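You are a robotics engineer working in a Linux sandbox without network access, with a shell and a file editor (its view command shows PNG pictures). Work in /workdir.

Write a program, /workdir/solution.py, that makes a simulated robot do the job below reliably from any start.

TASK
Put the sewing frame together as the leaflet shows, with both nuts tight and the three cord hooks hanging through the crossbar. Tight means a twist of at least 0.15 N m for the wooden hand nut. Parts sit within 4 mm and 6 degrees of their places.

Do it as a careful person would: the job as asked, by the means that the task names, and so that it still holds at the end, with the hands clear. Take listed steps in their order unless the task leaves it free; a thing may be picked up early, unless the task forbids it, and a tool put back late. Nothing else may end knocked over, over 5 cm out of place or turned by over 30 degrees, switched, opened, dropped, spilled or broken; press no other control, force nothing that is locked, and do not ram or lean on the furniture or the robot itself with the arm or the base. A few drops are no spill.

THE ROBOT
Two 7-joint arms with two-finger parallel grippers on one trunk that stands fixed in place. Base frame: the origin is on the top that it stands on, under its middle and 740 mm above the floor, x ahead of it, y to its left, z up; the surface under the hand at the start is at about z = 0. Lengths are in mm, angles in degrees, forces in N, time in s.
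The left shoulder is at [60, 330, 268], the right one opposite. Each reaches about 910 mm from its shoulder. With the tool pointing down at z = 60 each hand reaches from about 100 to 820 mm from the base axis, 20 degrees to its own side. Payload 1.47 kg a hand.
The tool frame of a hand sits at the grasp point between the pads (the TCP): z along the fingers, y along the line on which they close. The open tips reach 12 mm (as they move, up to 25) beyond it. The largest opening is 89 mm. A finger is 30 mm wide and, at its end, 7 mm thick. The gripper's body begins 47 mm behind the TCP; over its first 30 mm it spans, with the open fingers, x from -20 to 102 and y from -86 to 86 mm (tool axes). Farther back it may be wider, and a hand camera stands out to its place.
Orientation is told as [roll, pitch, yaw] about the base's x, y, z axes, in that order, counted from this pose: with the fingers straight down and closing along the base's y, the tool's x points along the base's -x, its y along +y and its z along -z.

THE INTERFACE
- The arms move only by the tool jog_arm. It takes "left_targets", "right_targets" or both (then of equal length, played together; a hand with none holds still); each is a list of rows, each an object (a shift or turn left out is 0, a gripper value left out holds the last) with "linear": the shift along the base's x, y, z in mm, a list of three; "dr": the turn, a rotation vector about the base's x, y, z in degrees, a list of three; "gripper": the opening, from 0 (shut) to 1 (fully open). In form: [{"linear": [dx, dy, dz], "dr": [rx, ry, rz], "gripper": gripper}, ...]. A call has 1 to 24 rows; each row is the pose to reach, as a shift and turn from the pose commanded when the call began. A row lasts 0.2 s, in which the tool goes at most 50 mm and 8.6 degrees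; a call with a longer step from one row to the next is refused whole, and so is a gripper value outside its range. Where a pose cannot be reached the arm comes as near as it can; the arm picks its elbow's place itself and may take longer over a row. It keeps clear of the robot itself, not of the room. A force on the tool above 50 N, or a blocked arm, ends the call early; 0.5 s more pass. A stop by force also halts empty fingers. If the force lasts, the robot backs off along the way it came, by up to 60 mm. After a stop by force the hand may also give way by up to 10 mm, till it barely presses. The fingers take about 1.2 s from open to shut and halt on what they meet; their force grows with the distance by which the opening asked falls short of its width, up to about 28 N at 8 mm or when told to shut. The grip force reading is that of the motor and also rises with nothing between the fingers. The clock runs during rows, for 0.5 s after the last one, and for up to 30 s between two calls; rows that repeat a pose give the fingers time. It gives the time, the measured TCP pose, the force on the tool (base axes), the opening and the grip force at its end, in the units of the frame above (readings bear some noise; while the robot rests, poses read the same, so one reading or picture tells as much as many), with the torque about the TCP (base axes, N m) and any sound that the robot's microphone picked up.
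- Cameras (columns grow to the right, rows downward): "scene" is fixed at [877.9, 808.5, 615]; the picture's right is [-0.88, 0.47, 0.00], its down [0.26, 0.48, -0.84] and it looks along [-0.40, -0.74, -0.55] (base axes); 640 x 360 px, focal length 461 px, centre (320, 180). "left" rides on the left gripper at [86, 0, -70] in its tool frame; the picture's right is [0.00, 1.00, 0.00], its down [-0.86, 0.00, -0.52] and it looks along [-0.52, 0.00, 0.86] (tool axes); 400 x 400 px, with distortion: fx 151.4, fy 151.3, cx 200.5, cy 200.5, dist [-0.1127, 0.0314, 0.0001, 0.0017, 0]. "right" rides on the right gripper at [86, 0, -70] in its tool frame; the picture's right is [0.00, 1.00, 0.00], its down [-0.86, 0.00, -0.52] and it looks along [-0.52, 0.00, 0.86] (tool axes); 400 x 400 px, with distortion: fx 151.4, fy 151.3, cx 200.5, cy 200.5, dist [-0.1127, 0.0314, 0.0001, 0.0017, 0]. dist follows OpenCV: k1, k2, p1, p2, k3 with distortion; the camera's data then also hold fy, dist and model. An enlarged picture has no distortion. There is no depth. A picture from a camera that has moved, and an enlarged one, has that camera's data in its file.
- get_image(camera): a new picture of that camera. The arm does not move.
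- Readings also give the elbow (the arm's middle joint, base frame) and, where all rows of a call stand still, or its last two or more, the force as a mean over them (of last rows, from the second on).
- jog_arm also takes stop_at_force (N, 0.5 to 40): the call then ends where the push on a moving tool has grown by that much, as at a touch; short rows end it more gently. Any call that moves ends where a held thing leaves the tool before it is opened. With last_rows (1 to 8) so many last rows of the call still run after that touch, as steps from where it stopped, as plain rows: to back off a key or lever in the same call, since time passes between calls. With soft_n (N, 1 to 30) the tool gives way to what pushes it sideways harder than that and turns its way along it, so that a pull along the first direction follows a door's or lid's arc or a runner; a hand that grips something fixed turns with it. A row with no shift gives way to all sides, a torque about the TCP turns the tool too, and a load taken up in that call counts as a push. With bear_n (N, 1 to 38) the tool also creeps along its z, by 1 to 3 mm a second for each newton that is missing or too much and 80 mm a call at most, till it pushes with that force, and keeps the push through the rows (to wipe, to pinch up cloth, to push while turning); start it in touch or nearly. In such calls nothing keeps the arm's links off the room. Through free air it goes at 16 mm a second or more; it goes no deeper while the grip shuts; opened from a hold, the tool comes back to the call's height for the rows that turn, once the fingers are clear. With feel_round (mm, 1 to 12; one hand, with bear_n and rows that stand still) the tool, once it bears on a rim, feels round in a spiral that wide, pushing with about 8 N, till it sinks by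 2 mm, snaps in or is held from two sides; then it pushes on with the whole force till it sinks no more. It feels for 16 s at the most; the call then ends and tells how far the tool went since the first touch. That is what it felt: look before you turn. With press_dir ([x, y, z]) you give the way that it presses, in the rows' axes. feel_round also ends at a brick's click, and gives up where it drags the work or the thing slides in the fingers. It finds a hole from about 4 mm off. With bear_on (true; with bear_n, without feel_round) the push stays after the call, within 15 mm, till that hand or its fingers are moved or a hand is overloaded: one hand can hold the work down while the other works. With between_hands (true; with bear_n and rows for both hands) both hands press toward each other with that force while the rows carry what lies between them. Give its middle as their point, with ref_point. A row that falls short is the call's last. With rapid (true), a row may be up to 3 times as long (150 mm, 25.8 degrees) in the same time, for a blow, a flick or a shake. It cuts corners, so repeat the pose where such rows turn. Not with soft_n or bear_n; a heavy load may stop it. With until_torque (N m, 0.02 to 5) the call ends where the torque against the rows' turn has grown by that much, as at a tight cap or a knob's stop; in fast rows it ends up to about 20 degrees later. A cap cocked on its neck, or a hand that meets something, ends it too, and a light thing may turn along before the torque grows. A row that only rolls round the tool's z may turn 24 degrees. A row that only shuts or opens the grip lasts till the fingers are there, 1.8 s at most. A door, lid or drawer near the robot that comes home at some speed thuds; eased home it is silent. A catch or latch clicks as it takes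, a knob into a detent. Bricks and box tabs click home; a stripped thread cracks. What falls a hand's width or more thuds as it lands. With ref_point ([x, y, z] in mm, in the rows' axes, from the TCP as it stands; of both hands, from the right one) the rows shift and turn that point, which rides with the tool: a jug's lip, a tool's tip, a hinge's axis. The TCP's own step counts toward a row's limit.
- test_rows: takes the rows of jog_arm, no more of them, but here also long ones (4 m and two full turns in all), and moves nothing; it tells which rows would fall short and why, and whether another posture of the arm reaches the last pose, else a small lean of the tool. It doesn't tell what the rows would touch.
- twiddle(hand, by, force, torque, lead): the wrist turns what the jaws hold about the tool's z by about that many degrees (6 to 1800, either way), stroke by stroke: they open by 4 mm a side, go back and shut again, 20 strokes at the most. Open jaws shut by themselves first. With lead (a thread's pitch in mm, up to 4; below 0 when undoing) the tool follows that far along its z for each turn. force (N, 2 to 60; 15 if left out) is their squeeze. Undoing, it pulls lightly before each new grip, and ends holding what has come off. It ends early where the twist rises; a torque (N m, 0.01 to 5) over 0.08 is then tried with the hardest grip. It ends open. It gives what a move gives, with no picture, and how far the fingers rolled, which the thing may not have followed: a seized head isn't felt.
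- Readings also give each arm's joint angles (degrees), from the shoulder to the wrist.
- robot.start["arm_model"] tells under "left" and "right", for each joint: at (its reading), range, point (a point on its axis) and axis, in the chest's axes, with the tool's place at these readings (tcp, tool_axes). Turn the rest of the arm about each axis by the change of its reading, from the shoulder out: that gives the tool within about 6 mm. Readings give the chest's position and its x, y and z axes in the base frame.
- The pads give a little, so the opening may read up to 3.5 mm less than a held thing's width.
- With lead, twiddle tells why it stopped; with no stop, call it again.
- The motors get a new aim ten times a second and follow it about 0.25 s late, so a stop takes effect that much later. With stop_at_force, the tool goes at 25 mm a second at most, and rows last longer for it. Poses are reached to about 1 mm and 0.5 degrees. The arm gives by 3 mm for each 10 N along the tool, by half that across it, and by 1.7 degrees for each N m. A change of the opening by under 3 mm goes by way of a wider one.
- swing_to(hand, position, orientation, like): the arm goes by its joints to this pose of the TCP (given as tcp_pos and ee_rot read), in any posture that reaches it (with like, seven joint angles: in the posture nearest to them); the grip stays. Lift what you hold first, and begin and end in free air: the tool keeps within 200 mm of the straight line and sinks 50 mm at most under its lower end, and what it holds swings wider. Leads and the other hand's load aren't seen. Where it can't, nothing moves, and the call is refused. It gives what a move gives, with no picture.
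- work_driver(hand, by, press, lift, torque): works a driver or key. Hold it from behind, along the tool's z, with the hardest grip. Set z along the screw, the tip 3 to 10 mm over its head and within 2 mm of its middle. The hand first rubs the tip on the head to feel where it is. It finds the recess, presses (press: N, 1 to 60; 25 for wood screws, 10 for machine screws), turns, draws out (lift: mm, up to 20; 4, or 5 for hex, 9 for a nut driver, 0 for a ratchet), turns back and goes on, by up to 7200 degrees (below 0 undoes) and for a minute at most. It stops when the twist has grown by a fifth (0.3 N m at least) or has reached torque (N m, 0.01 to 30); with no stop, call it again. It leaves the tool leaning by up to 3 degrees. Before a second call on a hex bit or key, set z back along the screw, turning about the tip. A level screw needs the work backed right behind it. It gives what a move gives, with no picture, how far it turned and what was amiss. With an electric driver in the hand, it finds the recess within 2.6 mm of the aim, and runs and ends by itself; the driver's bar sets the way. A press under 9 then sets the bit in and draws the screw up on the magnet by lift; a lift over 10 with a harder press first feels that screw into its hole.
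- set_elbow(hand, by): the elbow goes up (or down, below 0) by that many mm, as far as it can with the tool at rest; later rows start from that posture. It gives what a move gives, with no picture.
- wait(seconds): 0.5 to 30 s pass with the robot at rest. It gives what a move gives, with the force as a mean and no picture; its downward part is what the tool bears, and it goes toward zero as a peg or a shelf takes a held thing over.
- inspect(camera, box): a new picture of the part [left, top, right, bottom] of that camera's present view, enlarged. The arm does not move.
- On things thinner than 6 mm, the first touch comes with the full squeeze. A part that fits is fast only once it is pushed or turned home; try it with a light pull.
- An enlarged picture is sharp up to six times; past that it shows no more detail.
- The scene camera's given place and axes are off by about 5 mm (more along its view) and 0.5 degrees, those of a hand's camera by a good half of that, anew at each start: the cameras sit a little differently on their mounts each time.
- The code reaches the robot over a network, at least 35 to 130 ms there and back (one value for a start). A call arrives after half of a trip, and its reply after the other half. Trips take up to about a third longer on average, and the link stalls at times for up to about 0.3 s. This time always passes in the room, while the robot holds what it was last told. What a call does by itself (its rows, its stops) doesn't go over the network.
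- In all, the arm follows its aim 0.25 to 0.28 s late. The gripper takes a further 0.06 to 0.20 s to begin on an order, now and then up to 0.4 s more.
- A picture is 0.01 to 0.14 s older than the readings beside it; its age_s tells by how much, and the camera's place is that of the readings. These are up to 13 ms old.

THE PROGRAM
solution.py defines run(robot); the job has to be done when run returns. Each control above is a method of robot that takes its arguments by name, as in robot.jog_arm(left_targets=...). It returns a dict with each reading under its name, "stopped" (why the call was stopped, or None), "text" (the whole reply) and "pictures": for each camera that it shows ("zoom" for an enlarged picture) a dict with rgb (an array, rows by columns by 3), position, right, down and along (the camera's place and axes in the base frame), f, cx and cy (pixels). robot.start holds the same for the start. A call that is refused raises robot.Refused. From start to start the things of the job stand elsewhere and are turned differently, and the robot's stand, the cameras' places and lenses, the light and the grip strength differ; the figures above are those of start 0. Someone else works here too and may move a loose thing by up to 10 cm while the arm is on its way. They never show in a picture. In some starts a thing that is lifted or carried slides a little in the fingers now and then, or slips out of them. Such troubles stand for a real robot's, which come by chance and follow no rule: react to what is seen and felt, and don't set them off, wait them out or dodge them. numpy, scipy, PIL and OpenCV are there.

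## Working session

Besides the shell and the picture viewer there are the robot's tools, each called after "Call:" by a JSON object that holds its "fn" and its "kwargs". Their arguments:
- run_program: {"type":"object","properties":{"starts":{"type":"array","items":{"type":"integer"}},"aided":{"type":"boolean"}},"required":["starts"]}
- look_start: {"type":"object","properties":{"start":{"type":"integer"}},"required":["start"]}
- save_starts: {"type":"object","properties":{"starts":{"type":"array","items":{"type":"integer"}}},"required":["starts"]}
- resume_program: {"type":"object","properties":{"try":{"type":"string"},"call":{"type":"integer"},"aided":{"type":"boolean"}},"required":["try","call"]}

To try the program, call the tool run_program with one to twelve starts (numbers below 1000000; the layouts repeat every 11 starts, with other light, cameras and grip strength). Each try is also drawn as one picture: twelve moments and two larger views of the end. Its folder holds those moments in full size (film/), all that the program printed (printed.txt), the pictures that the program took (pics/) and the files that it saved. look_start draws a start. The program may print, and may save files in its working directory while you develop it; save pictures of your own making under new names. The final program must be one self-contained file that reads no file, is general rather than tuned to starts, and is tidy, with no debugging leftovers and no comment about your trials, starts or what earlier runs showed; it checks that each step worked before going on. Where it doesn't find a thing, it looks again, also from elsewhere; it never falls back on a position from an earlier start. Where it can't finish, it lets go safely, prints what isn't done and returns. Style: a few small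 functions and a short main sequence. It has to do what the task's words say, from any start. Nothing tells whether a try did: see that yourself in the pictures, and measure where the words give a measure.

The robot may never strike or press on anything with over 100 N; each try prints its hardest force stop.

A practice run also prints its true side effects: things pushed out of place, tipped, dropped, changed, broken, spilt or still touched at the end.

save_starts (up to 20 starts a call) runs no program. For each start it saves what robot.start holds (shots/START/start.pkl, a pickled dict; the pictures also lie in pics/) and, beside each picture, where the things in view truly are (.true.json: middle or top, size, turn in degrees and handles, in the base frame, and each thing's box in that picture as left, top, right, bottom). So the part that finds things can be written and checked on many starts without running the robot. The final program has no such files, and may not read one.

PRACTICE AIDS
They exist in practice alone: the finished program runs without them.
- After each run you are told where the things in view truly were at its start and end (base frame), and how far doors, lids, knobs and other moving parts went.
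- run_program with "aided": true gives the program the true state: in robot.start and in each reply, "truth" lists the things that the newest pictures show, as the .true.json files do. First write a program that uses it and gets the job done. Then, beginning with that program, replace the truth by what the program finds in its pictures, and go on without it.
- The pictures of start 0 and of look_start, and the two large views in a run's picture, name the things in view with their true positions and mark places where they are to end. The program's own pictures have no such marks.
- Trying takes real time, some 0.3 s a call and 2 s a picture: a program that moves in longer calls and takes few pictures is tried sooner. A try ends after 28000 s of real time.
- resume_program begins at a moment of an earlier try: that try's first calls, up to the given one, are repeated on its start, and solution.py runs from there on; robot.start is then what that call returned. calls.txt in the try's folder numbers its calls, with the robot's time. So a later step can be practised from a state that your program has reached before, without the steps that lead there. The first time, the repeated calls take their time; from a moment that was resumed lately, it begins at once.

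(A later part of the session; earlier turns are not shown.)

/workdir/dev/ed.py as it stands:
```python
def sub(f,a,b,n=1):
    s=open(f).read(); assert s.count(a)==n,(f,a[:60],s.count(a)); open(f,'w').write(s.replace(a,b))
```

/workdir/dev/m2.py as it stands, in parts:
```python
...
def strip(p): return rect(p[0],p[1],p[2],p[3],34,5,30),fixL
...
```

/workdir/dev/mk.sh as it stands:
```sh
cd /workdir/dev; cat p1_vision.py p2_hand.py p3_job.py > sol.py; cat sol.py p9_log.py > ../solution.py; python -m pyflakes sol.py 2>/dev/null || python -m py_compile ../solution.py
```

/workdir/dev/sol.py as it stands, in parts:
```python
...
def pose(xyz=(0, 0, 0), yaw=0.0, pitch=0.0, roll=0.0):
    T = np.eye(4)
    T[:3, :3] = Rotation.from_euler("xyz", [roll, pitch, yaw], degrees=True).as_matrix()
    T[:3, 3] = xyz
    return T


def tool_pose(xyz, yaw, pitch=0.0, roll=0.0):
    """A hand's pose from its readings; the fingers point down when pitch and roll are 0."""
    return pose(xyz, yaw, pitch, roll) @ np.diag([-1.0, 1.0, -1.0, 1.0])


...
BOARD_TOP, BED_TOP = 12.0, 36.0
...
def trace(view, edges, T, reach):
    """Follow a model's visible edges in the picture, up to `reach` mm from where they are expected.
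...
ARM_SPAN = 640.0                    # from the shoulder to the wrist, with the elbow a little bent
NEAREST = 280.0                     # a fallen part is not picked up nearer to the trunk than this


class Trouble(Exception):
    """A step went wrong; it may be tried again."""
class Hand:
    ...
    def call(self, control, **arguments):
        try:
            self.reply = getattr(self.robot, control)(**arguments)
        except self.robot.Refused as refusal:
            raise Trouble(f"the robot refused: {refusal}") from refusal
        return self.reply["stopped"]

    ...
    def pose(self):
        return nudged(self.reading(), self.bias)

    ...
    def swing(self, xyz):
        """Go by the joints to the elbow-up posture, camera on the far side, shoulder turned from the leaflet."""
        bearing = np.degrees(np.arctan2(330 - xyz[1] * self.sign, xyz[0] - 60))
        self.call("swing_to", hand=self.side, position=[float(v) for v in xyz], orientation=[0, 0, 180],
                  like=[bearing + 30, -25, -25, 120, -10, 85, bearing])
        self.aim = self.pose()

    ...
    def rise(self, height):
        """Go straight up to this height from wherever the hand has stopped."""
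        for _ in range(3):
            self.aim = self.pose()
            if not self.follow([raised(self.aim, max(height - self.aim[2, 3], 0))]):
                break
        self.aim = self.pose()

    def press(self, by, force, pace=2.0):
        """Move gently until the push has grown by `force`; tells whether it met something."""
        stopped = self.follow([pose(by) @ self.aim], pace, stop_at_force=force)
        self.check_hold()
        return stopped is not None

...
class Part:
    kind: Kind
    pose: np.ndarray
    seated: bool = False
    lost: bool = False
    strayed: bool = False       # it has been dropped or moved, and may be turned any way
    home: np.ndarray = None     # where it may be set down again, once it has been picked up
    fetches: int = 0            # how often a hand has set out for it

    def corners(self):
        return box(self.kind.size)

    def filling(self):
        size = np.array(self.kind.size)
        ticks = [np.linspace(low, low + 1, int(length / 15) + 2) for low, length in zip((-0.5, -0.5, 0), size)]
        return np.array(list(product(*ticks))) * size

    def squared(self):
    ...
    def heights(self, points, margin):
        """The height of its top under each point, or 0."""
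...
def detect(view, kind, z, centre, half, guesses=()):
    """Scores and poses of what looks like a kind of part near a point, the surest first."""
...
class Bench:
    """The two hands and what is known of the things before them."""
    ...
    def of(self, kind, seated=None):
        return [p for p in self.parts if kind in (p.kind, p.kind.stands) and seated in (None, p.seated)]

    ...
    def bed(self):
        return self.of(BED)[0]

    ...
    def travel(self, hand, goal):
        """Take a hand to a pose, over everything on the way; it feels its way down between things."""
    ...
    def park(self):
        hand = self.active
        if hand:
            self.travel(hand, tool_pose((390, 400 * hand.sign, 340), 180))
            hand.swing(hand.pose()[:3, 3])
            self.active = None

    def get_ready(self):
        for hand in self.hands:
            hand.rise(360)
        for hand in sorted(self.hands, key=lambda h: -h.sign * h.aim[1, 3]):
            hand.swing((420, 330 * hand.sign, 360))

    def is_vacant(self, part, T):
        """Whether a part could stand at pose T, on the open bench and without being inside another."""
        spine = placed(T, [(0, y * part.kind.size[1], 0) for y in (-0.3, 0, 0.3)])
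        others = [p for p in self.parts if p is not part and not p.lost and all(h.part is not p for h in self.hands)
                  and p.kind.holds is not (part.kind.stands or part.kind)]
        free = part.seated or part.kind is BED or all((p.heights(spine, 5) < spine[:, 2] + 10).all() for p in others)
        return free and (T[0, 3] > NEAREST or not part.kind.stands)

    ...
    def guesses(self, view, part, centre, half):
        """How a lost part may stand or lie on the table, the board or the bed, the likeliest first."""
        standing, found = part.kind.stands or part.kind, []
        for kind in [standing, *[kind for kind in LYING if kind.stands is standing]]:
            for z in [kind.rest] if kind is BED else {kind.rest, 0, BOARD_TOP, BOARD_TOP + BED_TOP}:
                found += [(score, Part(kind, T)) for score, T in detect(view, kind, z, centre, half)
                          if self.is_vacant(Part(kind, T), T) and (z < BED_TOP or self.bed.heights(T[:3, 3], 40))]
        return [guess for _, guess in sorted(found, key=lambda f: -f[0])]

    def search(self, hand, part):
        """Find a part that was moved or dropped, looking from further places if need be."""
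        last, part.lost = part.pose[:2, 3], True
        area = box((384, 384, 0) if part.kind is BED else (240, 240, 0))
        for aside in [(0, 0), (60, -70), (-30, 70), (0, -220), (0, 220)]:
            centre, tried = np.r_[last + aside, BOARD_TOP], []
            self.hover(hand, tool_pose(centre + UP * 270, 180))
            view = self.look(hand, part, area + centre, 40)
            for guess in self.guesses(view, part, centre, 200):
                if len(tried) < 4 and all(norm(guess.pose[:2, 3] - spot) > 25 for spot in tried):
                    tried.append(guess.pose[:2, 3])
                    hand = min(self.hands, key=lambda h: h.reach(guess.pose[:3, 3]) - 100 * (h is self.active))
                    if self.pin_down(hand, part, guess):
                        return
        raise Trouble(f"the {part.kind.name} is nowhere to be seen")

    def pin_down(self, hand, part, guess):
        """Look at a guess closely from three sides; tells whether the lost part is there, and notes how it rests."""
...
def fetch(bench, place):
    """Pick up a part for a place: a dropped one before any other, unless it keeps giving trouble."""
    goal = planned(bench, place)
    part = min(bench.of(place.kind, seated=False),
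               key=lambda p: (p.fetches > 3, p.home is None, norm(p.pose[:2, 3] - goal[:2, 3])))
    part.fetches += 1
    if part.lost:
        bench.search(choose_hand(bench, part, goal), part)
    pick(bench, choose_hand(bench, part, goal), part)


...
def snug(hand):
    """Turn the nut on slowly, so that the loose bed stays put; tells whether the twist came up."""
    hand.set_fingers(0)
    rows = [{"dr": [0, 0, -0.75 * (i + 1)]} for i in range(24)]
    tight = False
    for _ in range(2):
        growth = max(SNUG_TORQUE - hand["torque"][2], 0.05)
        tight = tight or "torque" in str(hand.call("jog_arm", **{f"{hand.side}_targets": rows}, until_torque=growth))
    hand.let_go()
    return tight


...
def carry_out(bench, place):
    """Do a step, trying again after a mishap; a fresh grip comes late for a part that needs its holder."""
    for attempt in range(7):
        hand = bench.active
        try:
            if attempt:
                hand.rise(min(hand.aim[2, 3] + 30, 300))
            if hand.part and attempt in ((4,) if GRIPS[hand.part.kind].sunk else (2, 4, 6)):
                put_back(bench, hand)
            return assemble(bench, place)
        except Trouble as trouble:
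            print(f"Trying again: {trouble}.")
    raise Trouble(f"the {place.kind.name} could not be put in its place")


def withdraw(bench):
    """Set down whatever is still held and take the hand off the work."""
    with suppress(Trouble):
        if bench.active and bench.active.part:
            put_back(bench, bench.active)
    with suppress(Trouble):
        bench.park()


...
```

```bash
cd /workdir/dev; grep -h -B4 -A3 "TROUBLE the crossbar slipped" /workdir/runs/0{28,29,30,37,41}_start*/trace.txt | grep -E "SEARCH|PIN|TROUBLE" | cut -c1-200; ls /workdir/runs/046_start111/film
```

```text
 416.7 c206 v75 TROUBLE the crossbar slipped out of the fingers
 417.9 c207 v75 SEARCH crossbar [531.8  26.8 242.1] rpy[-0.3 -0.2  0. ]
 439.4 c215 v79 PIN True crossbar  [573.3  26.   12. ] rpy[0. 0. 0.] ->  [570.3  26.   16. ] rpy[ 0.1 15.2 -0. ] 
 389.4 c205 v68 TROUBLE the crossbar slipped out of the fingers
 390.6 c206 v68 SEARCH crossbar [533.8  26.8 243.3] rpy[-0.4 -0.5  0. ]
 410.7 c214 v72 PIN True crossbar  [617.5  47.9  20. ] rpy[   0.    0. -180.] ->  [524.6  27.4  10.5] rpy[-3.2 25.9  0.5] 
 335.7 c179 v62 TROUBLE the crossbar slipped out of the fingers
 336.6 c180 v62 SEARCH crossbar [514.3 -71.1 254.3] rpy[ 0.2 -0.3  0.3]
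 358.1 c188 v66 PIN True crossbar  [536.6 -73.5  20. ] rpy[0. 0. 1.] ->  [536.6 -73.5  20. ] rpy[0. 0. 1.] 
 415.7 c240 v68 TROUBLE the crossbar slipped out of the fingers
 416.7 c241 v68 SEARCH crossbar [493.7 127.6 253.5] rpy[ 0.1  0.2 -0.1]
 444.1 c249 v72 PIN True crossbar  [476.6 127.9  12. ] rpy[0.  0.  0.3] ->  [476.2 127.9  12. ] rpy[0.  0.  0.3] 
00_0s.png
01_62s.png
02_152s.png
03_242s.png
04_402s.png
05_833s.png
06_1041s.png
07_1480s.png
08_1844s.png
09_2296s.png
10_3163s.png
11_3351s.png
```

```bash
cd /workdir/dev; cat > t55.py <<'E'
import re,glob
n=0;far=0;fals=0
for f in sorted(glob.glob('/workdir/runs/0*_start*/trace.txt')):
    for l in open(f):
        m=re.search(r' v(\d+) PIN (True|False) ([a-z ]+?) (L?) ?\[ *([-\d.]+) +([-\d.]+) +([-\d.]+) *\]',l)
        if not m: continue
        n+=m[2]=='True'
        fin=re.search(r'-> +L? ?\[ *([-\d.]+)',l)
        if m[2]=='True' and (float(m[5])>590 or float(fin[1])>590): print(f[14:-10],l.strip()[:175])
        if m[2]=='False': fals+=1; far+=float(m[5])>598
print(n,fals,far)
E
python t55.py; sed -n 1,200p p8_kin.py | head -20
```

```text
030_start72 410.7 c214 v72 PIN True crossbar  [617.5  47.9  20. ] rpy[   0.    0. -180.] ->  [524.6  27.4  10.5] rpy[-3.2 25.9  0.5]
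030_start72 542.5 c252 v91 PIN True crossbar  [614.4  37.   12. ] rpy[ 0.   0.  -1.4] ->  [543.4  31.9   2.8] rpy[-13.9 -58.7  12.2]
036_start6 1048.2 c540 v109 PIN True cord hook  [590.8 263.9  12. ] rpy[0. 0. 0.] -> L [559.2 267.2  14.3] rpy[ -7.3  -0.1 -99.1] TRUE-est [-0.2  0.9  0. ] yaw 1.0 tilt 88
044_start8 516.8 c250 v84 PIN True hand nut  [ 592.1 -248.8   12. ] rpy[ 0.   0.  39.4] ->  [ 591.9 -248.6   12. ] rpy[ 0.   0.  38.7] TRUE-est [0.1 0.6 0. ] yaw -21.0 tilt 180
045_start1 405.1 c227 v72 PIN True hand nut  [ 591.8 -190.5   12. ] rpy[0.  0.  6.3] ->  [ 591.5 -189.8   12. ] rpy[0.  0.  6.7] TRUE-est [-0.5 -0.2  0. ] yaw 67.0 tilt 0
345 564 50

def _lab(robot):
    bench = Bench(robot); bench.get_ready()
    L, R = bench.hands
    def shot(tag, *cams):
        for c in cams:
            r = robot.get_image(camera=c) if c != 'scene' else robot.inspect(camera='scene', box=[140, 0, 500, 200])
            p = r['pictures'].get(c) or r['pictures']['zoom']
            cv2.imwrite(f'k_{tag}_{c}.png', p['rgb'][..., ::-1]); pickle.dump(p, open(f'k_{tag}_{c}.pkl', 'wb'))
    def tilted(h, xyz, yaw, a=45): return pose(xyz, roll=-a * h.sign) @ tool_pose((0, 0, 0), yaw)
    def st(tag): _p(tag, *[(h.side[0], np.array(h['joint angles']).round(), np.array(h['elbow']).round(), norm(step_to(h.aim, h.pose())).round(1)) for h in (L, R)])
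    def go(h, T, **k):
        s = h.follow([T], **k)
        if s: _p('STOP', h.side, s)
    R.set_fingers(30); L.set_fingers(30)
    # outline pictures of the right hand
    go(R, tool_pose((450, -100, 330), 180)); go(L, tilted(L, (450, 150, 450), 180, 80)); st('outline'); shot('o180', 'left'); pickle.dump(R.pose(), open('k_o180_pose.pkl', 'wb'))
    go(R, tool_pose((450, -100, 330), 270)); shot('o270', 'left'); pickle.dump(R.pose(), open('k_o270_pose.pkl', 'wb'))
    go(R, tool_pose((450, -100, 330), 180))
    for h in (L, R): go(h, tool_pose((420, 330 * h.sign, 360), 180)); h.swing((420, 330 * h.sign, 360))
```

```bash
cd /workdir/dev; cat > p8_o.py <<'E'

def _lab(robot):
    bench = Bench(robot); bench.get_ready()
    L, R = bench.hands
    def st(tag): print(tag, np.array(L['tcp_pos']).round(), np.array(L['joint angles']).round(), np.array(L['elbow']).round())
    bench.active = L; bench.park(); st('parked')
    seq = [(552, 76, 282, 180)] + [(*p, y) for p in [(612, 341, 137), (604, 292, 148), (612, 384, 156)] for y in (110, 180, 250)]
    seq += [(695, 422, 99, 270), (697, 417, 282, 180)] + [(745, 399, 157, y) for y in (110, 180, 250)] + [(745, 300, 157, y) for y in (110, 180, 250)] + [(500, 100, 280, 180)]
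    for *p, y in seq:
        try: bench.travel(L, tool_pose(p, y)); st(f'y{y}')
        except Trouble as e:
            print(str(e)[:110]); st('BLOCKED'); break
    for i in range(3):
        try:
            print(L.call('set_elbow', hand='left', by=100)); st('elbow'); L.aim = L.pose()
            bench.park(); st('parked'); break
        except Trouble as e: print(str(e)[:110]); st('again')
run = _lab
E
cat sol.py p8_o.py > ../solution.py; python - <<'E'
s=open('/workdir/solution.py').read().replace("def _lab(robot):","np.set_printoptions(suppress=True)\ndef _lab(robot):"); open('/workdir/solution.py','w').write(s)
E
```

```text
(no output)
```

Call:
{"fn": "run_program", "kwargs": {"starts": [1], "aided": true}}

```text
start 1: the program ran to its end; ended at 88 s after 28 calls; force stops 0; side effects: none; picture: runs/047_start1/film.png
truly, at the start (base frame, mm): upright middle [388.0, -358.0, 121.0], turned 90.0 degrees; upright middle [388.0, -278.0, 121.0], turned 90.0 degrees; collar middle [513.0, -358.0, 18.0], turned 90.0 degrees; collar middle [513.0, -278.0, 18.0], turned 90.0 degrees; crossbar middle [538.0, -73.0, 27.0], turned 90.0 degrees; cord hook middle [353.0, 127.0, 57.0], turned 90.0 degrees; cord hook middle [353.0, 172.0, 57.0], turned 90.0 degrees; cord hook middle [353.0, 217.0, 57.0], turned 90.0 degrees; fence strip middle [538.0, 172.0, 23.0], turned 90.0 degrees; wooden hand nut middle [453.0, 132.0, 20.0], turned 90.0 degrees; wooden hand nut middle [453.0, 212.0, 20.0], turned 90.0 degrees; frame bed middle [398.0, -73.0, 30.0], turned 90.0 degrees; green work board middle [448.0, -73.0, 38.0], turned 90.0 degrees; leaflet middle [171.0, 26.0, 133.0], turned 90.0 degrees
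truly, at the end (base frame, mm): upright middle [388.0, -358.0, 121.0], turned 90.0 degrees; upright middle [388.0, -278.0, 121.0], turned 90.0 degrees; collar middle [513.0, -358.0, 18.0], turned 90.0 degrees; collar middle [513.0, -278.0, 18.0], turned 90.0 degrees; crossbar middle [538.0, -73.0, 27.0], turned 90.0 degrees; cord hook middle [353.0, 127.0, 57.0], turned 90.0 degrees; cord hook middle [353.0, 172.0, 57.0], turned 90.0 degrees; cord hook middle [353.0, 217.0, 57.0], turned 90.0 degrees; fence strip middle [538.0, 172.0, 23.0], turned 90.0 degrees; wooden hand nut middle [453.0, 132.0, 20.0], turned 90.0 degrees; wooden hand nut middle [453.0, 212.0, 20.0], turned 90.0 degrees; blue paste cloth middle [267.0, 570.0, 27.0]; frame bed middle [398.0, -73.0, 30.0], turned 90.0 degrees; green work board middle [448.0, -73.0, 38.0], turned 90.0 degrees; rag tray middle [163.0, 582.0, 7.0], turned 90.0 degrees
parked [389. 400. 340.] [ 12. -30. -18. 125.  -9.  84.  -3.] [-33. 366. 552.]
y180 [553.  76. 281.] [26. 15.  2. 89. -0. 76. 28.] [172. 273. 536.]
y110 [612. 341. 137.] [  0.  21.  -1. 105.   0.  54. -72.] [215. 332. 524.]
y180 [612. 341. 138.] [  8.  21. -11. 105.   5.  54.  -5.] [212. 318. 522.]
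y250 [612. 342. 137.] [ 19.  23. -23. 105.  11.  55.  61.] [216. 298. 522.]
y110 [603. 292. 148.] [  5.  19.  -1. 106.   0.  55. -66.] [203. 322. 528.]
y180 [604. 292. 148.] [ 12.  19. -10. 106.   4.  55.   1.] [205. 306. 529.]
y250 [604. 292. 148.] [ 20.  20. -18. 106.   8.  55.  68.] [203. 297. 525.]
y110 [613. 384. 156.] [ -2.  20.  -4. 103.   2.  57. -76.] [208. 340. 523.]
y180 [612. 384. 156.] [  6.  20. -13. 103.   6.  57. -10.] [208. 325. 522.]
y250 [611. 384. 156.] [ 14.  21. -23. 104.  10.  57.  58.] [210. 311. 523.]
y270 [696. 421.  98.] [  8.  43. -23.  79.  18.  61.  72.] [298. 317. 445.]
y180 [698. 417. 283.] [ -3.  38.  -8.  54.   5.  88. -10.] [284. 351. 468.]
y110 [744. 400. 157.] [ -8.  51.   4.  53.  -3.  76. -75.] [317. 361. 410.]
y180 [745. 399. 157.] [ -1.  52. -10.  53.   8.  76.  -9.] [321. 340. 409.]
y250 [745. 398. 158.] [  4.  52. -21.  53.  17.  77.  58.] [325. 329. 405.]
y110 [745. 300. 156.] [  1.  50.   4.  55.  -3.  75. -66.] [321. 321. 414.]
y180 [745. 300. 157.] [ 6. 50. -7. 54.  6. 76.  0.] [318. 308. 415.]
y250 [745. 300. 157.] [ 12.  51. -18.  54.  15.  76.  66.] [317. 293. 412.]
y180 [499. 100. 280.] [ 35.   4.  -8. 104.   0.  72.  27.] [123. 296. 557.]
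None
elbow [499. 100. 280.] [ 35.   4.  -8. 104.   0.  72.  27.] [121. 294. 557.]
parked [392. 400. 341.] [ 13. -29. -19. 124.  -9.  84.  -3.] [-33. 368. 549.]
```

```bash
cd /workdir/dev; sed -i 's/seq = \[(552, 76, 282, 180)\] + /seq = /' p8_o.py; sed -i 's/^def _lab/np.set_printoptions(suppress=True)\ndef _lab/' p8_o.py; cat sol.py p8_o.py > ../solution.py; python -m py_compile ../solution.py
```

```text
(no output)
```

Call:
{"fn": "run_program", "kwargs": {"starts": [111], "aided": true}}

```text
start 111: the program ran to its end; ended at 61 s after 21 calls; force stops 0; side effects: none; picture: runs/048_start111/film.png
truly, at the start (base frame, mm): upright middle [388.0, -358.0, 121.0], turned 90.0 degrees; upright middle [388.0, -278.0, 121.0], turned 90.0 degrees; collar middle [513.0, -358.0, 18.0], turned 90.0 degrees; collar middle [513.0, -278.0, 18.0], turned 90.0 degrees; crossbar middle [538.0, -73.0, 27.0], turned 90.0 degrees; cord hook middle [353.0, 127.0, 57.0], turned 90.0 degrees; cord hook middle [353.0, 172.0, 57.0], turned 90.0 degrees; cord hook middle [353.0, 217.0, 57.0], turned 90.0 degrees; fence strip middle [538.0, 172.0, 23.0], turned 90.0 degrees; wooden hand nut middle [453.0, 132.0, 20.0], turned 90.0 degrees; wooden hand nut middle [453.0, 212.0, 20.0], turned 90.0 degrees; leaflet middle [171.0, 26.0, 133.0], turned 90.0 degrees; frame bed middle [398.0, -73.0, 30.0], turned 90.0 degrees; green work board middle [448.0, -73.0, 38.0], turned 90.0 degrees
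truly, at the end (base frame, mm): upright middle [388.0, -358.0, 121.0], turned 90.0 degrees; upright middle [388.0, -278.0, 121.0], turned 90.0 degrees; collar middle [513.0, -358.0, 18.0], turned 90.0 degrees; collar middle [513.0, -278.0, 18.0], turned 90.0 degrees; crossbar middle [538.0, -73.0, 27.0], turned 90.0 degrees; cord hook middle [353.0, 127.0, 57.0], turned 90.0 degrees; cord hook middle [353.0, 172.0, 57.0], turned 90.0 degrees; cord hook middle [353.0, 217.0, 57.0], turned 90.0 degrees; fence strip middle [538.0, 172.0, 23.0], turned 90.0 degrees; wooden hand nut middle [453.0, 132.0, 20.0], turned 90.0 degrees; wooden hand nut middle [453.0, 212.0, 20.0], turned 90.0 degrees; blue paste cloth middle [267.0, 570.0, 27.0]; frame bed middle [398.0, -73.0, 30.0], turned 90.0 degrees; green work board middle [448.0, -73.0, 38.0], turned 90.0 degrees; rag tray middle [163.0, 582.0, 7.0], turned 90.0 degrees
parked [390. 400. 340.] [ 13. -29. -19. 124.  -9.  84.  -3.] [-32. 366. 547.]
y110 [613. 342. 138.] [ 16.  22. -19. 105.   9.  55. -77.] [211. 305. 521.]
y180 [612. 341. 137.] [ 27.  24. -31. 105.  15.  55. -11.] [218. 282. 516.]
y250 [612. 340. 137.] [ 37.  27. -44. 105.  22.  57.  54.] [215. 256. 509.]
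y110 [604. 292. 148.] [ 22.  20. -20. 106.   8.  55. -71.] [201. 293. 527.]
y180 [604. 292. 148.] [ 32.  22. -31. 106.  13.  56.  -5.] [201. 273. 525.]
y250 [605. 292. 148.] [ 42.  25. -43. 106.  20.  57.  61.] [202. 255. 518.]
y110 [612. 384. 156.] [ 14.  21. -22. 103.  10.  57. -82.] [210. 313. 524.]
y180 [612. 384. 156.] [ 22.  23. -31. 103.  14.  58. -15.] [214. 296. 520.]
y250 [612. 384. 156.] [ 32.  26. -44. 103.  21.  59.  51.] [216. 271. 513.]
y270 [694. 422. 100.] [ 19.  48. -39.  79.  32.  64.  65.] [305. 281. 435.]
y180 [697. 417. 282.] [  7.  40. -27.  55.  17.  88. -15.] [286. 326. 465.]
the left hand did not get there: stopped in row 14 (left hand): the arm was blocked (upper arm on something ou
BLOCKED [744. 398. 173.] [  1.  51. -14.  51.  11.  79. -79.] [319. 339. 413.]
None
elbow [745. 398. 175.] [  1.  52. -14.  50.  11.  79. -79.] [319. 337. 411.]
parked [390. 400. 338.] [ 10. -29. -17. 125.  -8.  83.  -4.] [-32. 365. 550.]
```

```bash
cd /workdir/dev; for f in /workdir/runs/0[234]*_start*/trace.txt; do awk -v f=$f '/nowhere to be seen/{n++} /PIN True/{if(n) print f, n; n=0}' $f; done | cut -c15-; cat > e47.py <<'E'
from ed import sub
sub('p2_hand.py','''NEAREST = 280.0                     # a fallen part is not picked up nearer to the trunk than this
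''','''NEAREST, FARTHEST = 280.0, 625.0    # a fallen part is picked up only between these distances ahead of the trunk
''')
sub('p2_hand.py','''    def press(self, by, force, pace=2.0):
''','''    def back_off(self):
        """Rise a little after a mishap; a blocked upper arm goes back to its own side by the joints instead."""
        if "upper arm" in str(self.reply.get("stopped")):
            self.swing((420, 330 * self.sign, 360))
        else:
            self.rise(min(self.aim[2, 3] + 30, 300))

    def press(self, by, force, pace=2.0):
''')
sub('p3_job.py','''                found += [(score, Part(kind, T)) for score, T in detect(view, kind, z, centre, half)
                          if self.is_vacant(Part(kind, T), T) and (z < BED_TOP or self.bed.heights(T[:3, 3], 40))]
''','''                found += [(score, Part(kind, T)) for score, T in detect(view, kind, z, centre, half)
                          if T[0, 3] < FARTHEST and self.is_vacant(Part(kind, T), T)
                          and (z < BED_TOP or self.bed.heights(T[:3, 3], 40))]
''')
sub('p3_job.py','''    fetches: int = 0            # how often a hand has set out for it
''','''    fetches: int = 0            # how often a hand has set out for it
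    misses: int = 0             # how often it has been searched for in vain
''')
sub('p3_job.py','''                        return
        raise Trouble(f"the {part.kind.name} is nowhere to be seen")
''','''                        return
        part.misses += 1
        raise Trouble(f"the {part.kind.name} is nowhere to be seen")
''')
sub('p3_job.py','''                hand.rise(min(hand.aim[2, 3] + 30, 300))
''','''                hand.back_off()
''')
sub('p3_job.py','''        except Trouble as trouble:
            print(f"Trying again: {trouble}.")
''','''        except Trouble as trouble:
            if any(part.lost and part.misses > 1 for part in bench.parts):
                raise
            print(f"Trying again: {trouble}.")
''')
sub('p3_job.py','''    with suppress(Trouble):
        bench.park()
''','''    for _ in range(2):
        with suppress(Trouble):
            if bench.active:
                bench.active.back_off()
                bench.park()
''')
E
mkdir -p old46; cp p1_vision.py p2_hand.py p3_job.py old46/; python e47.py; sh mk.sh; diff clean46.py sol.py
python - <<'E'
s=open('p8_o.py').read()
s=s[:s.index("    for i in range(3):")]+'''    withdraw(bench); st('withdrawn'); print(bench.active)
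run = _lab
'''
open('p8_o.py','w').write(s)
E
cat sol.py p8_o.py > ../solution.py; python -m py_compile ../solution.py
```

```text
022_start0/trace.txt 2
035_start1/trace.txt 2
035_start2/trace.txt 4
035_start3/trace.txt 1
035_start4/trace.txt 2
035_start5/trace.txt 2
506c506
< NEAREST = 280.0                     # a fallen part is not picked up nearer to the trunk than this
---
> NEAREST, FARTHEST = 280.0, 625.0    # a fallen part is picked up only between these distances ahead of the trunk
632a633,639
>     def back_off(self):
>         """Rise a little after a mishap; a blocked upper arm goes back to its own side by the joints instead."""
>         if "upper arm" in str(self.reply.get("stopped")):
>             self.swing((420, 330 * self.sign, 360))
>         else:
>             self.rise(min(self.aim[2, 3] + 30, 300))
> 
685a693
>     misses: int = 0             # how often it has been searched for in vain
891c899,900
<                           if self.is_vacant(Part(kind, T), T) and (z < BED_TOP or self.bed.heights(T[:3, 3], 40))]
---
>                           if T[0, 3] < FARTHEST and self.is_vacant(Part(kind, T), T)
>                           and (z < BED_TOP or self.bed.heights(T[:3, 3], 40))]
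907a917
>         part.misses += 1
1477c1487
<                 hand.rise(min(hand.aim[2, 3] + 30, 300))
---
>                 hand.back_off()
1481a1492,1493
>             if any(part.lost and part.misses > 1 for part in bench.parts):
>                 raise
1491,1492c1503,1507
<     with suppress(Trouble):
<         bench.park()
---
>     for _ in range(2):
>         with suppress(Trouble):
>             if bench.active:
>                 bench.active.back_off()
>                 bench.park()
```

Call:
{"fn": "run_program", "kwargs": {"starts": [111], "aided": true}}

```text
start 111: the program ran to its end; ended at 61 s after 21 calls; force stops 0; side effects: none; picture: runs/049_start111/film.png
truly, at the start (base frame, mm): upright middle [388.0, -358.0, 121.0], turned 90.0 degrees; upright middle [388.0, -278.0, 121.0], turned 90.0 degrees; collar middle [513.0, -358.0, 18.0], turned 90.0 degrees; collar middle [513.0, -278.0, 18.0], turned 90.0 degrees; crossbar middle [538.0, -73.0, 27.0], turned 90.0 degrees; cord hook middle [353.0, 127.0, 57.0], turned 90.0 degrees; cord hook middle [353.0, 172.0, 57.0], turned 90.0 degrees; cord hook middle [353.0, 217.0, 57.0], turned 90.0 degrees; fence strip middle [538.0, 172.0, 23.0], turned 90.0 degrees; wooden hand nut middle [453.0, 132.0, 20.0], turned 90.0 degrees; wooden hand nut middle [453.0, 212.0, 20.0], turned 90.0 degrees; leaflet middle [171.0, 26.0, 133.0], turned 90.0 degrees; frame bed middle [398.0, -73.0, 30.0], turned 90.0 degrees; green work board middle [448.0, -73.0, 38.0], turned 90.0 degrees
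truly, at the end (base frame, mm): upright middle [388.0, -358.0, 121.0], turned 90.0 degrees; upright middle [388.0, -278.0, 121.0], turned 90.0 degrees; collar middle [513.0, -358.0, 18.0], turned 90.0 degrees; collar middle [513.0, -278.0, 18.0], turned 90.0 degrees; crossbar middle [538.0, -73.0, 27.0], turned 90.0 degrees; cord hook middle [353.0, 127.0, 57.0], turned 90.0 degrees; cord hook middle [353.0, 172.0, 57.0], turned 90.0 degrees; cord hook middle [353.0, 217.0, 57.0], turned 90.0 degrees; fence strip middle [538.0, 172.0, 23.0], turned 90.0 degrees; wooden hand nut middle [453.0, 132.0, 20.0], turned 90.0 degrees; wooden hand nut middle [453.0, 212.0, 20.0], turned 90.0 degrees; blue paste cloth middle [267.0, 570.0, 27.0]; frame bed middle [398.0, -73.0, 30.0], turned 90.0 degrees; green work board middle [448.0, -73.0, 38.0], turned 90.0 degrees; rag tray middle [163.0, 582.0, 7.0], turned 90.0 degrees
parked [390. 400. 340.] [ 13. -29. -18. 124.  -9.  84.  -3.] [-32. 366. 547.]
y110 [612. 342. 137.] [ 17.  22. -20. 105.  10.  54. -78.] [211. 303. 521.]
y180 [612. 341. 137.] [ 25.  24. -30. 105.  14.  55. -11.] [218. 285. 516.]
y250 [612. 340. 137.] [ 36.  27. -42. 105.  22.  57.  54.] [216. 261. 512.]
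y110 [603. 292. 148.] [ 21.  20. -18. 106.   8.  55. -71.] [202. 296. 526.]
y180 [604. 291. 148.] [ 31.  21. -30. 106.  13.  55.  -5.] [199. 279. 526.]
y250 [604. 292. 148.] [ 41.  24. -42. 106.  19.  57.  61.] [201. 257. 520.]
y110 [612. 384. 157.] [ 13.  21. -21. 103.   9.  58. -82.] [216. 312. 523.]
y180 [612. 384. 156.] [ 22.  23. -32. 103.  15.  58. -16.] [214. 295. 521.]
y250 [612. 384. 156.] [ 33.  27. -44. 102.  22.  60.  50.] [219. 274. 511.]
y270 [694. 422.  99.] [ 19.  48. -40.  79.  32.  64.  65.] [301. 283. 436.]
y180 [698. 418. 282.] [  7.  40. -28.  54.  18.  89. -15.] [286. 327. 464.]
the left hand did not get there: stopped in row 14 (left hand): the arm was blocked (upper arm on something ou
BLOCKED [744. 398. 174.] [  1.  52. -14.  50.  11.  79. -78.] [317. 339. 414.]
withdrawn [390. 400. 340.] [ 12. -29. -18. 124.  -8.  84.  -3.] [-33. 363. 550.]
None
```

```bash
cd /workdir/runs; for d in 022_start0 035_start1 035_start2 035_start4 035_start5; do echo "== $d"; grep -E "nowhere|PIN True|====|could not be put" $d/trace.txt | grep -B1 -A7 -m1 nowhere | cut -c1-100; done
```

```text
== 022_start0
 769.2 c319 v79 ==== cord hook -50.0
1222.7 c445 v141 TROUBLE the cord hook is nowhere to be seen
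1232.0 c446 v141 ==== cord hook -50.0
1590.2 c541 v188 TROUBLE the cord hook is nowhere to be seen
1603.2 c543 v188 ==== cord hook 0
1626.7 c554 v190 ==== cord hook 0
1660.0 c562 v194 PIN True cord hook L [471.9 196.8  12. ] rpy[ 0.   0.  -7.8] -> L [472.3 194.7  14.
1738.8 c597 v204 ==== cord hook 0
1771.1 c605 v208 PIN True cord hook L [471.6 196.9  12. ] rpy[ 0.   0.  -2.1] -> L [472.2 194.8  15.
== 035_start1
 374.3 c219 v67 ==== cord hook -50.0
 874.0 c353 v132 TROUBLE the cord hook is nowhere to be seen
 881.3 c354 v132 ==== cord hook -50.0
1351.6 c486 v197 TROUBLE the cord hook is nowhere to be seen
1363.0 c488 v197 ==== cord hook 0
1388.9 c504 v199 ==== cord hook 0
1426.8 c514 v203 PIN True cord hook L [550.5 -10.7  12. ] rpy[   0.     0.  -115.9] -> L [549.4  -8.
1522.7 c559 v212 ==== cord hook 50.0
1549.9 c572 v214 ==== cord hook 50.0
== 035_start2
 472.0 c255 v80 ==== cord hook -50.0
 922.7 c382 v142 TROUBLE the cord hook is nowhere to be seen
 927.9 c383 v142 ==== cord hook -50.0
1366.2 c508 v204 TROUBLE the cord hook is nowhere to be seen
1377.4 c510 v204 ==== cord hook 0
1401.4 c522 v206 ==== cord hook 0
1864.7 c655 v271 TROUBLE the cord hook is nowhere to be seen
1871.9 c656 v271 ==== cord hook 0
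2297.7 c781 v333 TROUBLE the cord hook is nowhere to be seen
== 035_start4
1196.4 c447 v165 ==== cord hook 0
1648.3 c576 v227 TROUBLE the cord hook is nowhere to be seen
1653.8 c577 v227 ==== cord hook 0
2112.9 c705 v289 TROUBLE the cord hook is nowhere to be seen
2122.9 c707 v289 ==== cord hook 50.0
2146.0 c719 v291 ==== cord hook 50.0
2175.1 c727 v295 PIN True cord hook L [533.8 159.5  12. ] rpy[ 0.   0.  68.4] -> L [533.3 158.8  12.
== 035_start5
1248.6 c452 v168 PIN True cord hook L [409.1 143.6   0. ] rpy[   0.     0.  -173.9] -> L [414.   97.
1744.3 c594 v234 TROUBLE the cord hook is nowhere to be seen
1753.5 c595 v234 ==== cord hook -50.0
2215.2 c727 v299 TROUBLE the cord hook is nowhere to be seen
2228.5 c729 v299 ==== cord hook 0
2251.8 c741 v301 ==== cord hook 0
2290.4 c751 v305 PIN True cord hook L [516.7 -57.3  12. ] rpy[ 0.   0.  75.5] -> L [517.9 -57.8  13.
2422.9 c834 v312 ==== cord hook 0
2541.1 c923 v315 ==== cord hook 50.0
```

```bash
cd /workdir/dev; cat > e48.py <<'E'
from ed import sub
sub('p3_job.py','''            if any(part.lost and part.misses > 1 for part in bench.parts):
                raise
''','')
sub('p3_job.py','''    part = min(bench.of(place.kind, seated=False),
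               key=lambda p: (p.fetches > 3, p.home is None, norm(p.pose[:2, 3] - goal[:2, 3])))
''','''    parts = [p for p in bench.of(place.kind, seated=False) if not p.lost or p.misses < 2]
    if not parts:
        raise Trouble(f"the {place.kind.name} is missing")
    part = min(parts, key=lambda p: (p.fetches > 3, p.home is None, norm(p.pose[:2, 3] - goal[:2, 3])))
''')
E
python e48.py; sh mk.sh; cp sol.py ../solution.py; cp sol.py clean50.py; diff clean46.py ../solution.py; awk 'length>120' ../solution.py | wc -l; python -m py_compile ../solution.py && tail -42 ../solution.py; md5sum ../solution.py
```

```text
506c506
< NEAREST = 280.0                     # a fallen part is not picked up nearer to the trunk than this
---
> NEAREST, FARTHEST = 280.0, 625.0    # a fallen part is picked up only between these distances ahead of the trunk
632a633,639
>     def back_off(self):
>         """Rise a little after a mishap; a blocked upper arm goes back to its own side by the joints instead."""
>         if "upper arm" in str(self.reply.get("stopped")):
>             self.swing((420, 330 * self.sign, 360))
>         else:
>             self.rise(min(self.aim[2, 3] + 30, 300))
> 
685a693
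>     misses: int = 0             # how often it has been searched for in vain
891c899,900
<                           if self.is_vacant(Part(kind, T), T) and (z < BED_TOP or self.bed.heights(T[:3, 3], 40))]
---
>                           if T[0, 3] < FARTHEST and self.is_vacant(Part(kind, T), T)
>                           and (z < BED_TOP or self.bed.heights(T[:3, 3], 40))]
907a917
>         part.misses += 1
1351,1352c1361,1364
<     part = min(bench.of(place.kind, seated=False),
<                key=lambda p: (p.fetches > 3, p.home is None, norm(p.pose[:2, 3] - goal[:2, 3])))
---
>     parts = [p for p in bench.of(place.kind, seated=False) if not p.lost or p.misses < 2]
>     if not parts:
>         raise Trouble(f"the {place.kind.name} is missing")
>     part = min(parts, key=lambda p: (p.fetches > 3, p.home is None, norm(p.pose[:2, 3] - goal[:2, 3])))
1477c1489
<                 hand.rise(min(hand.aim[2, 3] + 30, 300))
---
>                 hand.back_off()
1491,1492c1503,1507
<     with suppress(Trouble):
<         bench.park()
---
>     for _ in range(2):
>         with suppress(Trouble):
>             if bench.active:
>                 bench.active.back_off()
>                 bench.park()
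0


def carry_out(bench, place):
    """Do a step, trying again after a mishap; a fresh grip comes late for a part that needs its holder."""
    for attempt in range(7):
        hand = bench.active
        try:
            if attempt:
                hand.back_off()
            if hand.part and attempt in ((4,) if GRIPS[hand.part.kind].sunk else (2, 4, 6)):
                put_back(bench, hand)
            return assemble(bench, place)
        except Trouble as trouble:
            print(f"Trying again: {trouble}.")
    raise Trouble(f"the {place.kind.name} could not be put in its place")


def withdraw(bench):
    """Set down whatever is still held and take the hand off the work."""
    with suppress(Trouble):
        if bench.active and bench.active.part:
            put_back(bench, bench.active)
    for _ in range(2):
        with suppress(Trouble):
            if bench.active:
                bench.active.back_off()
                bench.park()


def run(robot):
    bench, places = Bench(robot), leaflet_steps()
    try:
        bench.get_ready()
        bench.survey()
        for hand in bench.hands[::-1]:
            bench.calibrate(hand)
        bench.add_fixtures()
        for place in places:
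            carry_out(bench, place)
    except Trouble as trouble:
        print(f"Giving up: {trouble}. Not done:", ", ".join(place.kind.name for place in places if not place.done))
    withdraw(bench)
de7081668deec72a97a175a48c6f1685  ../solution.py
```

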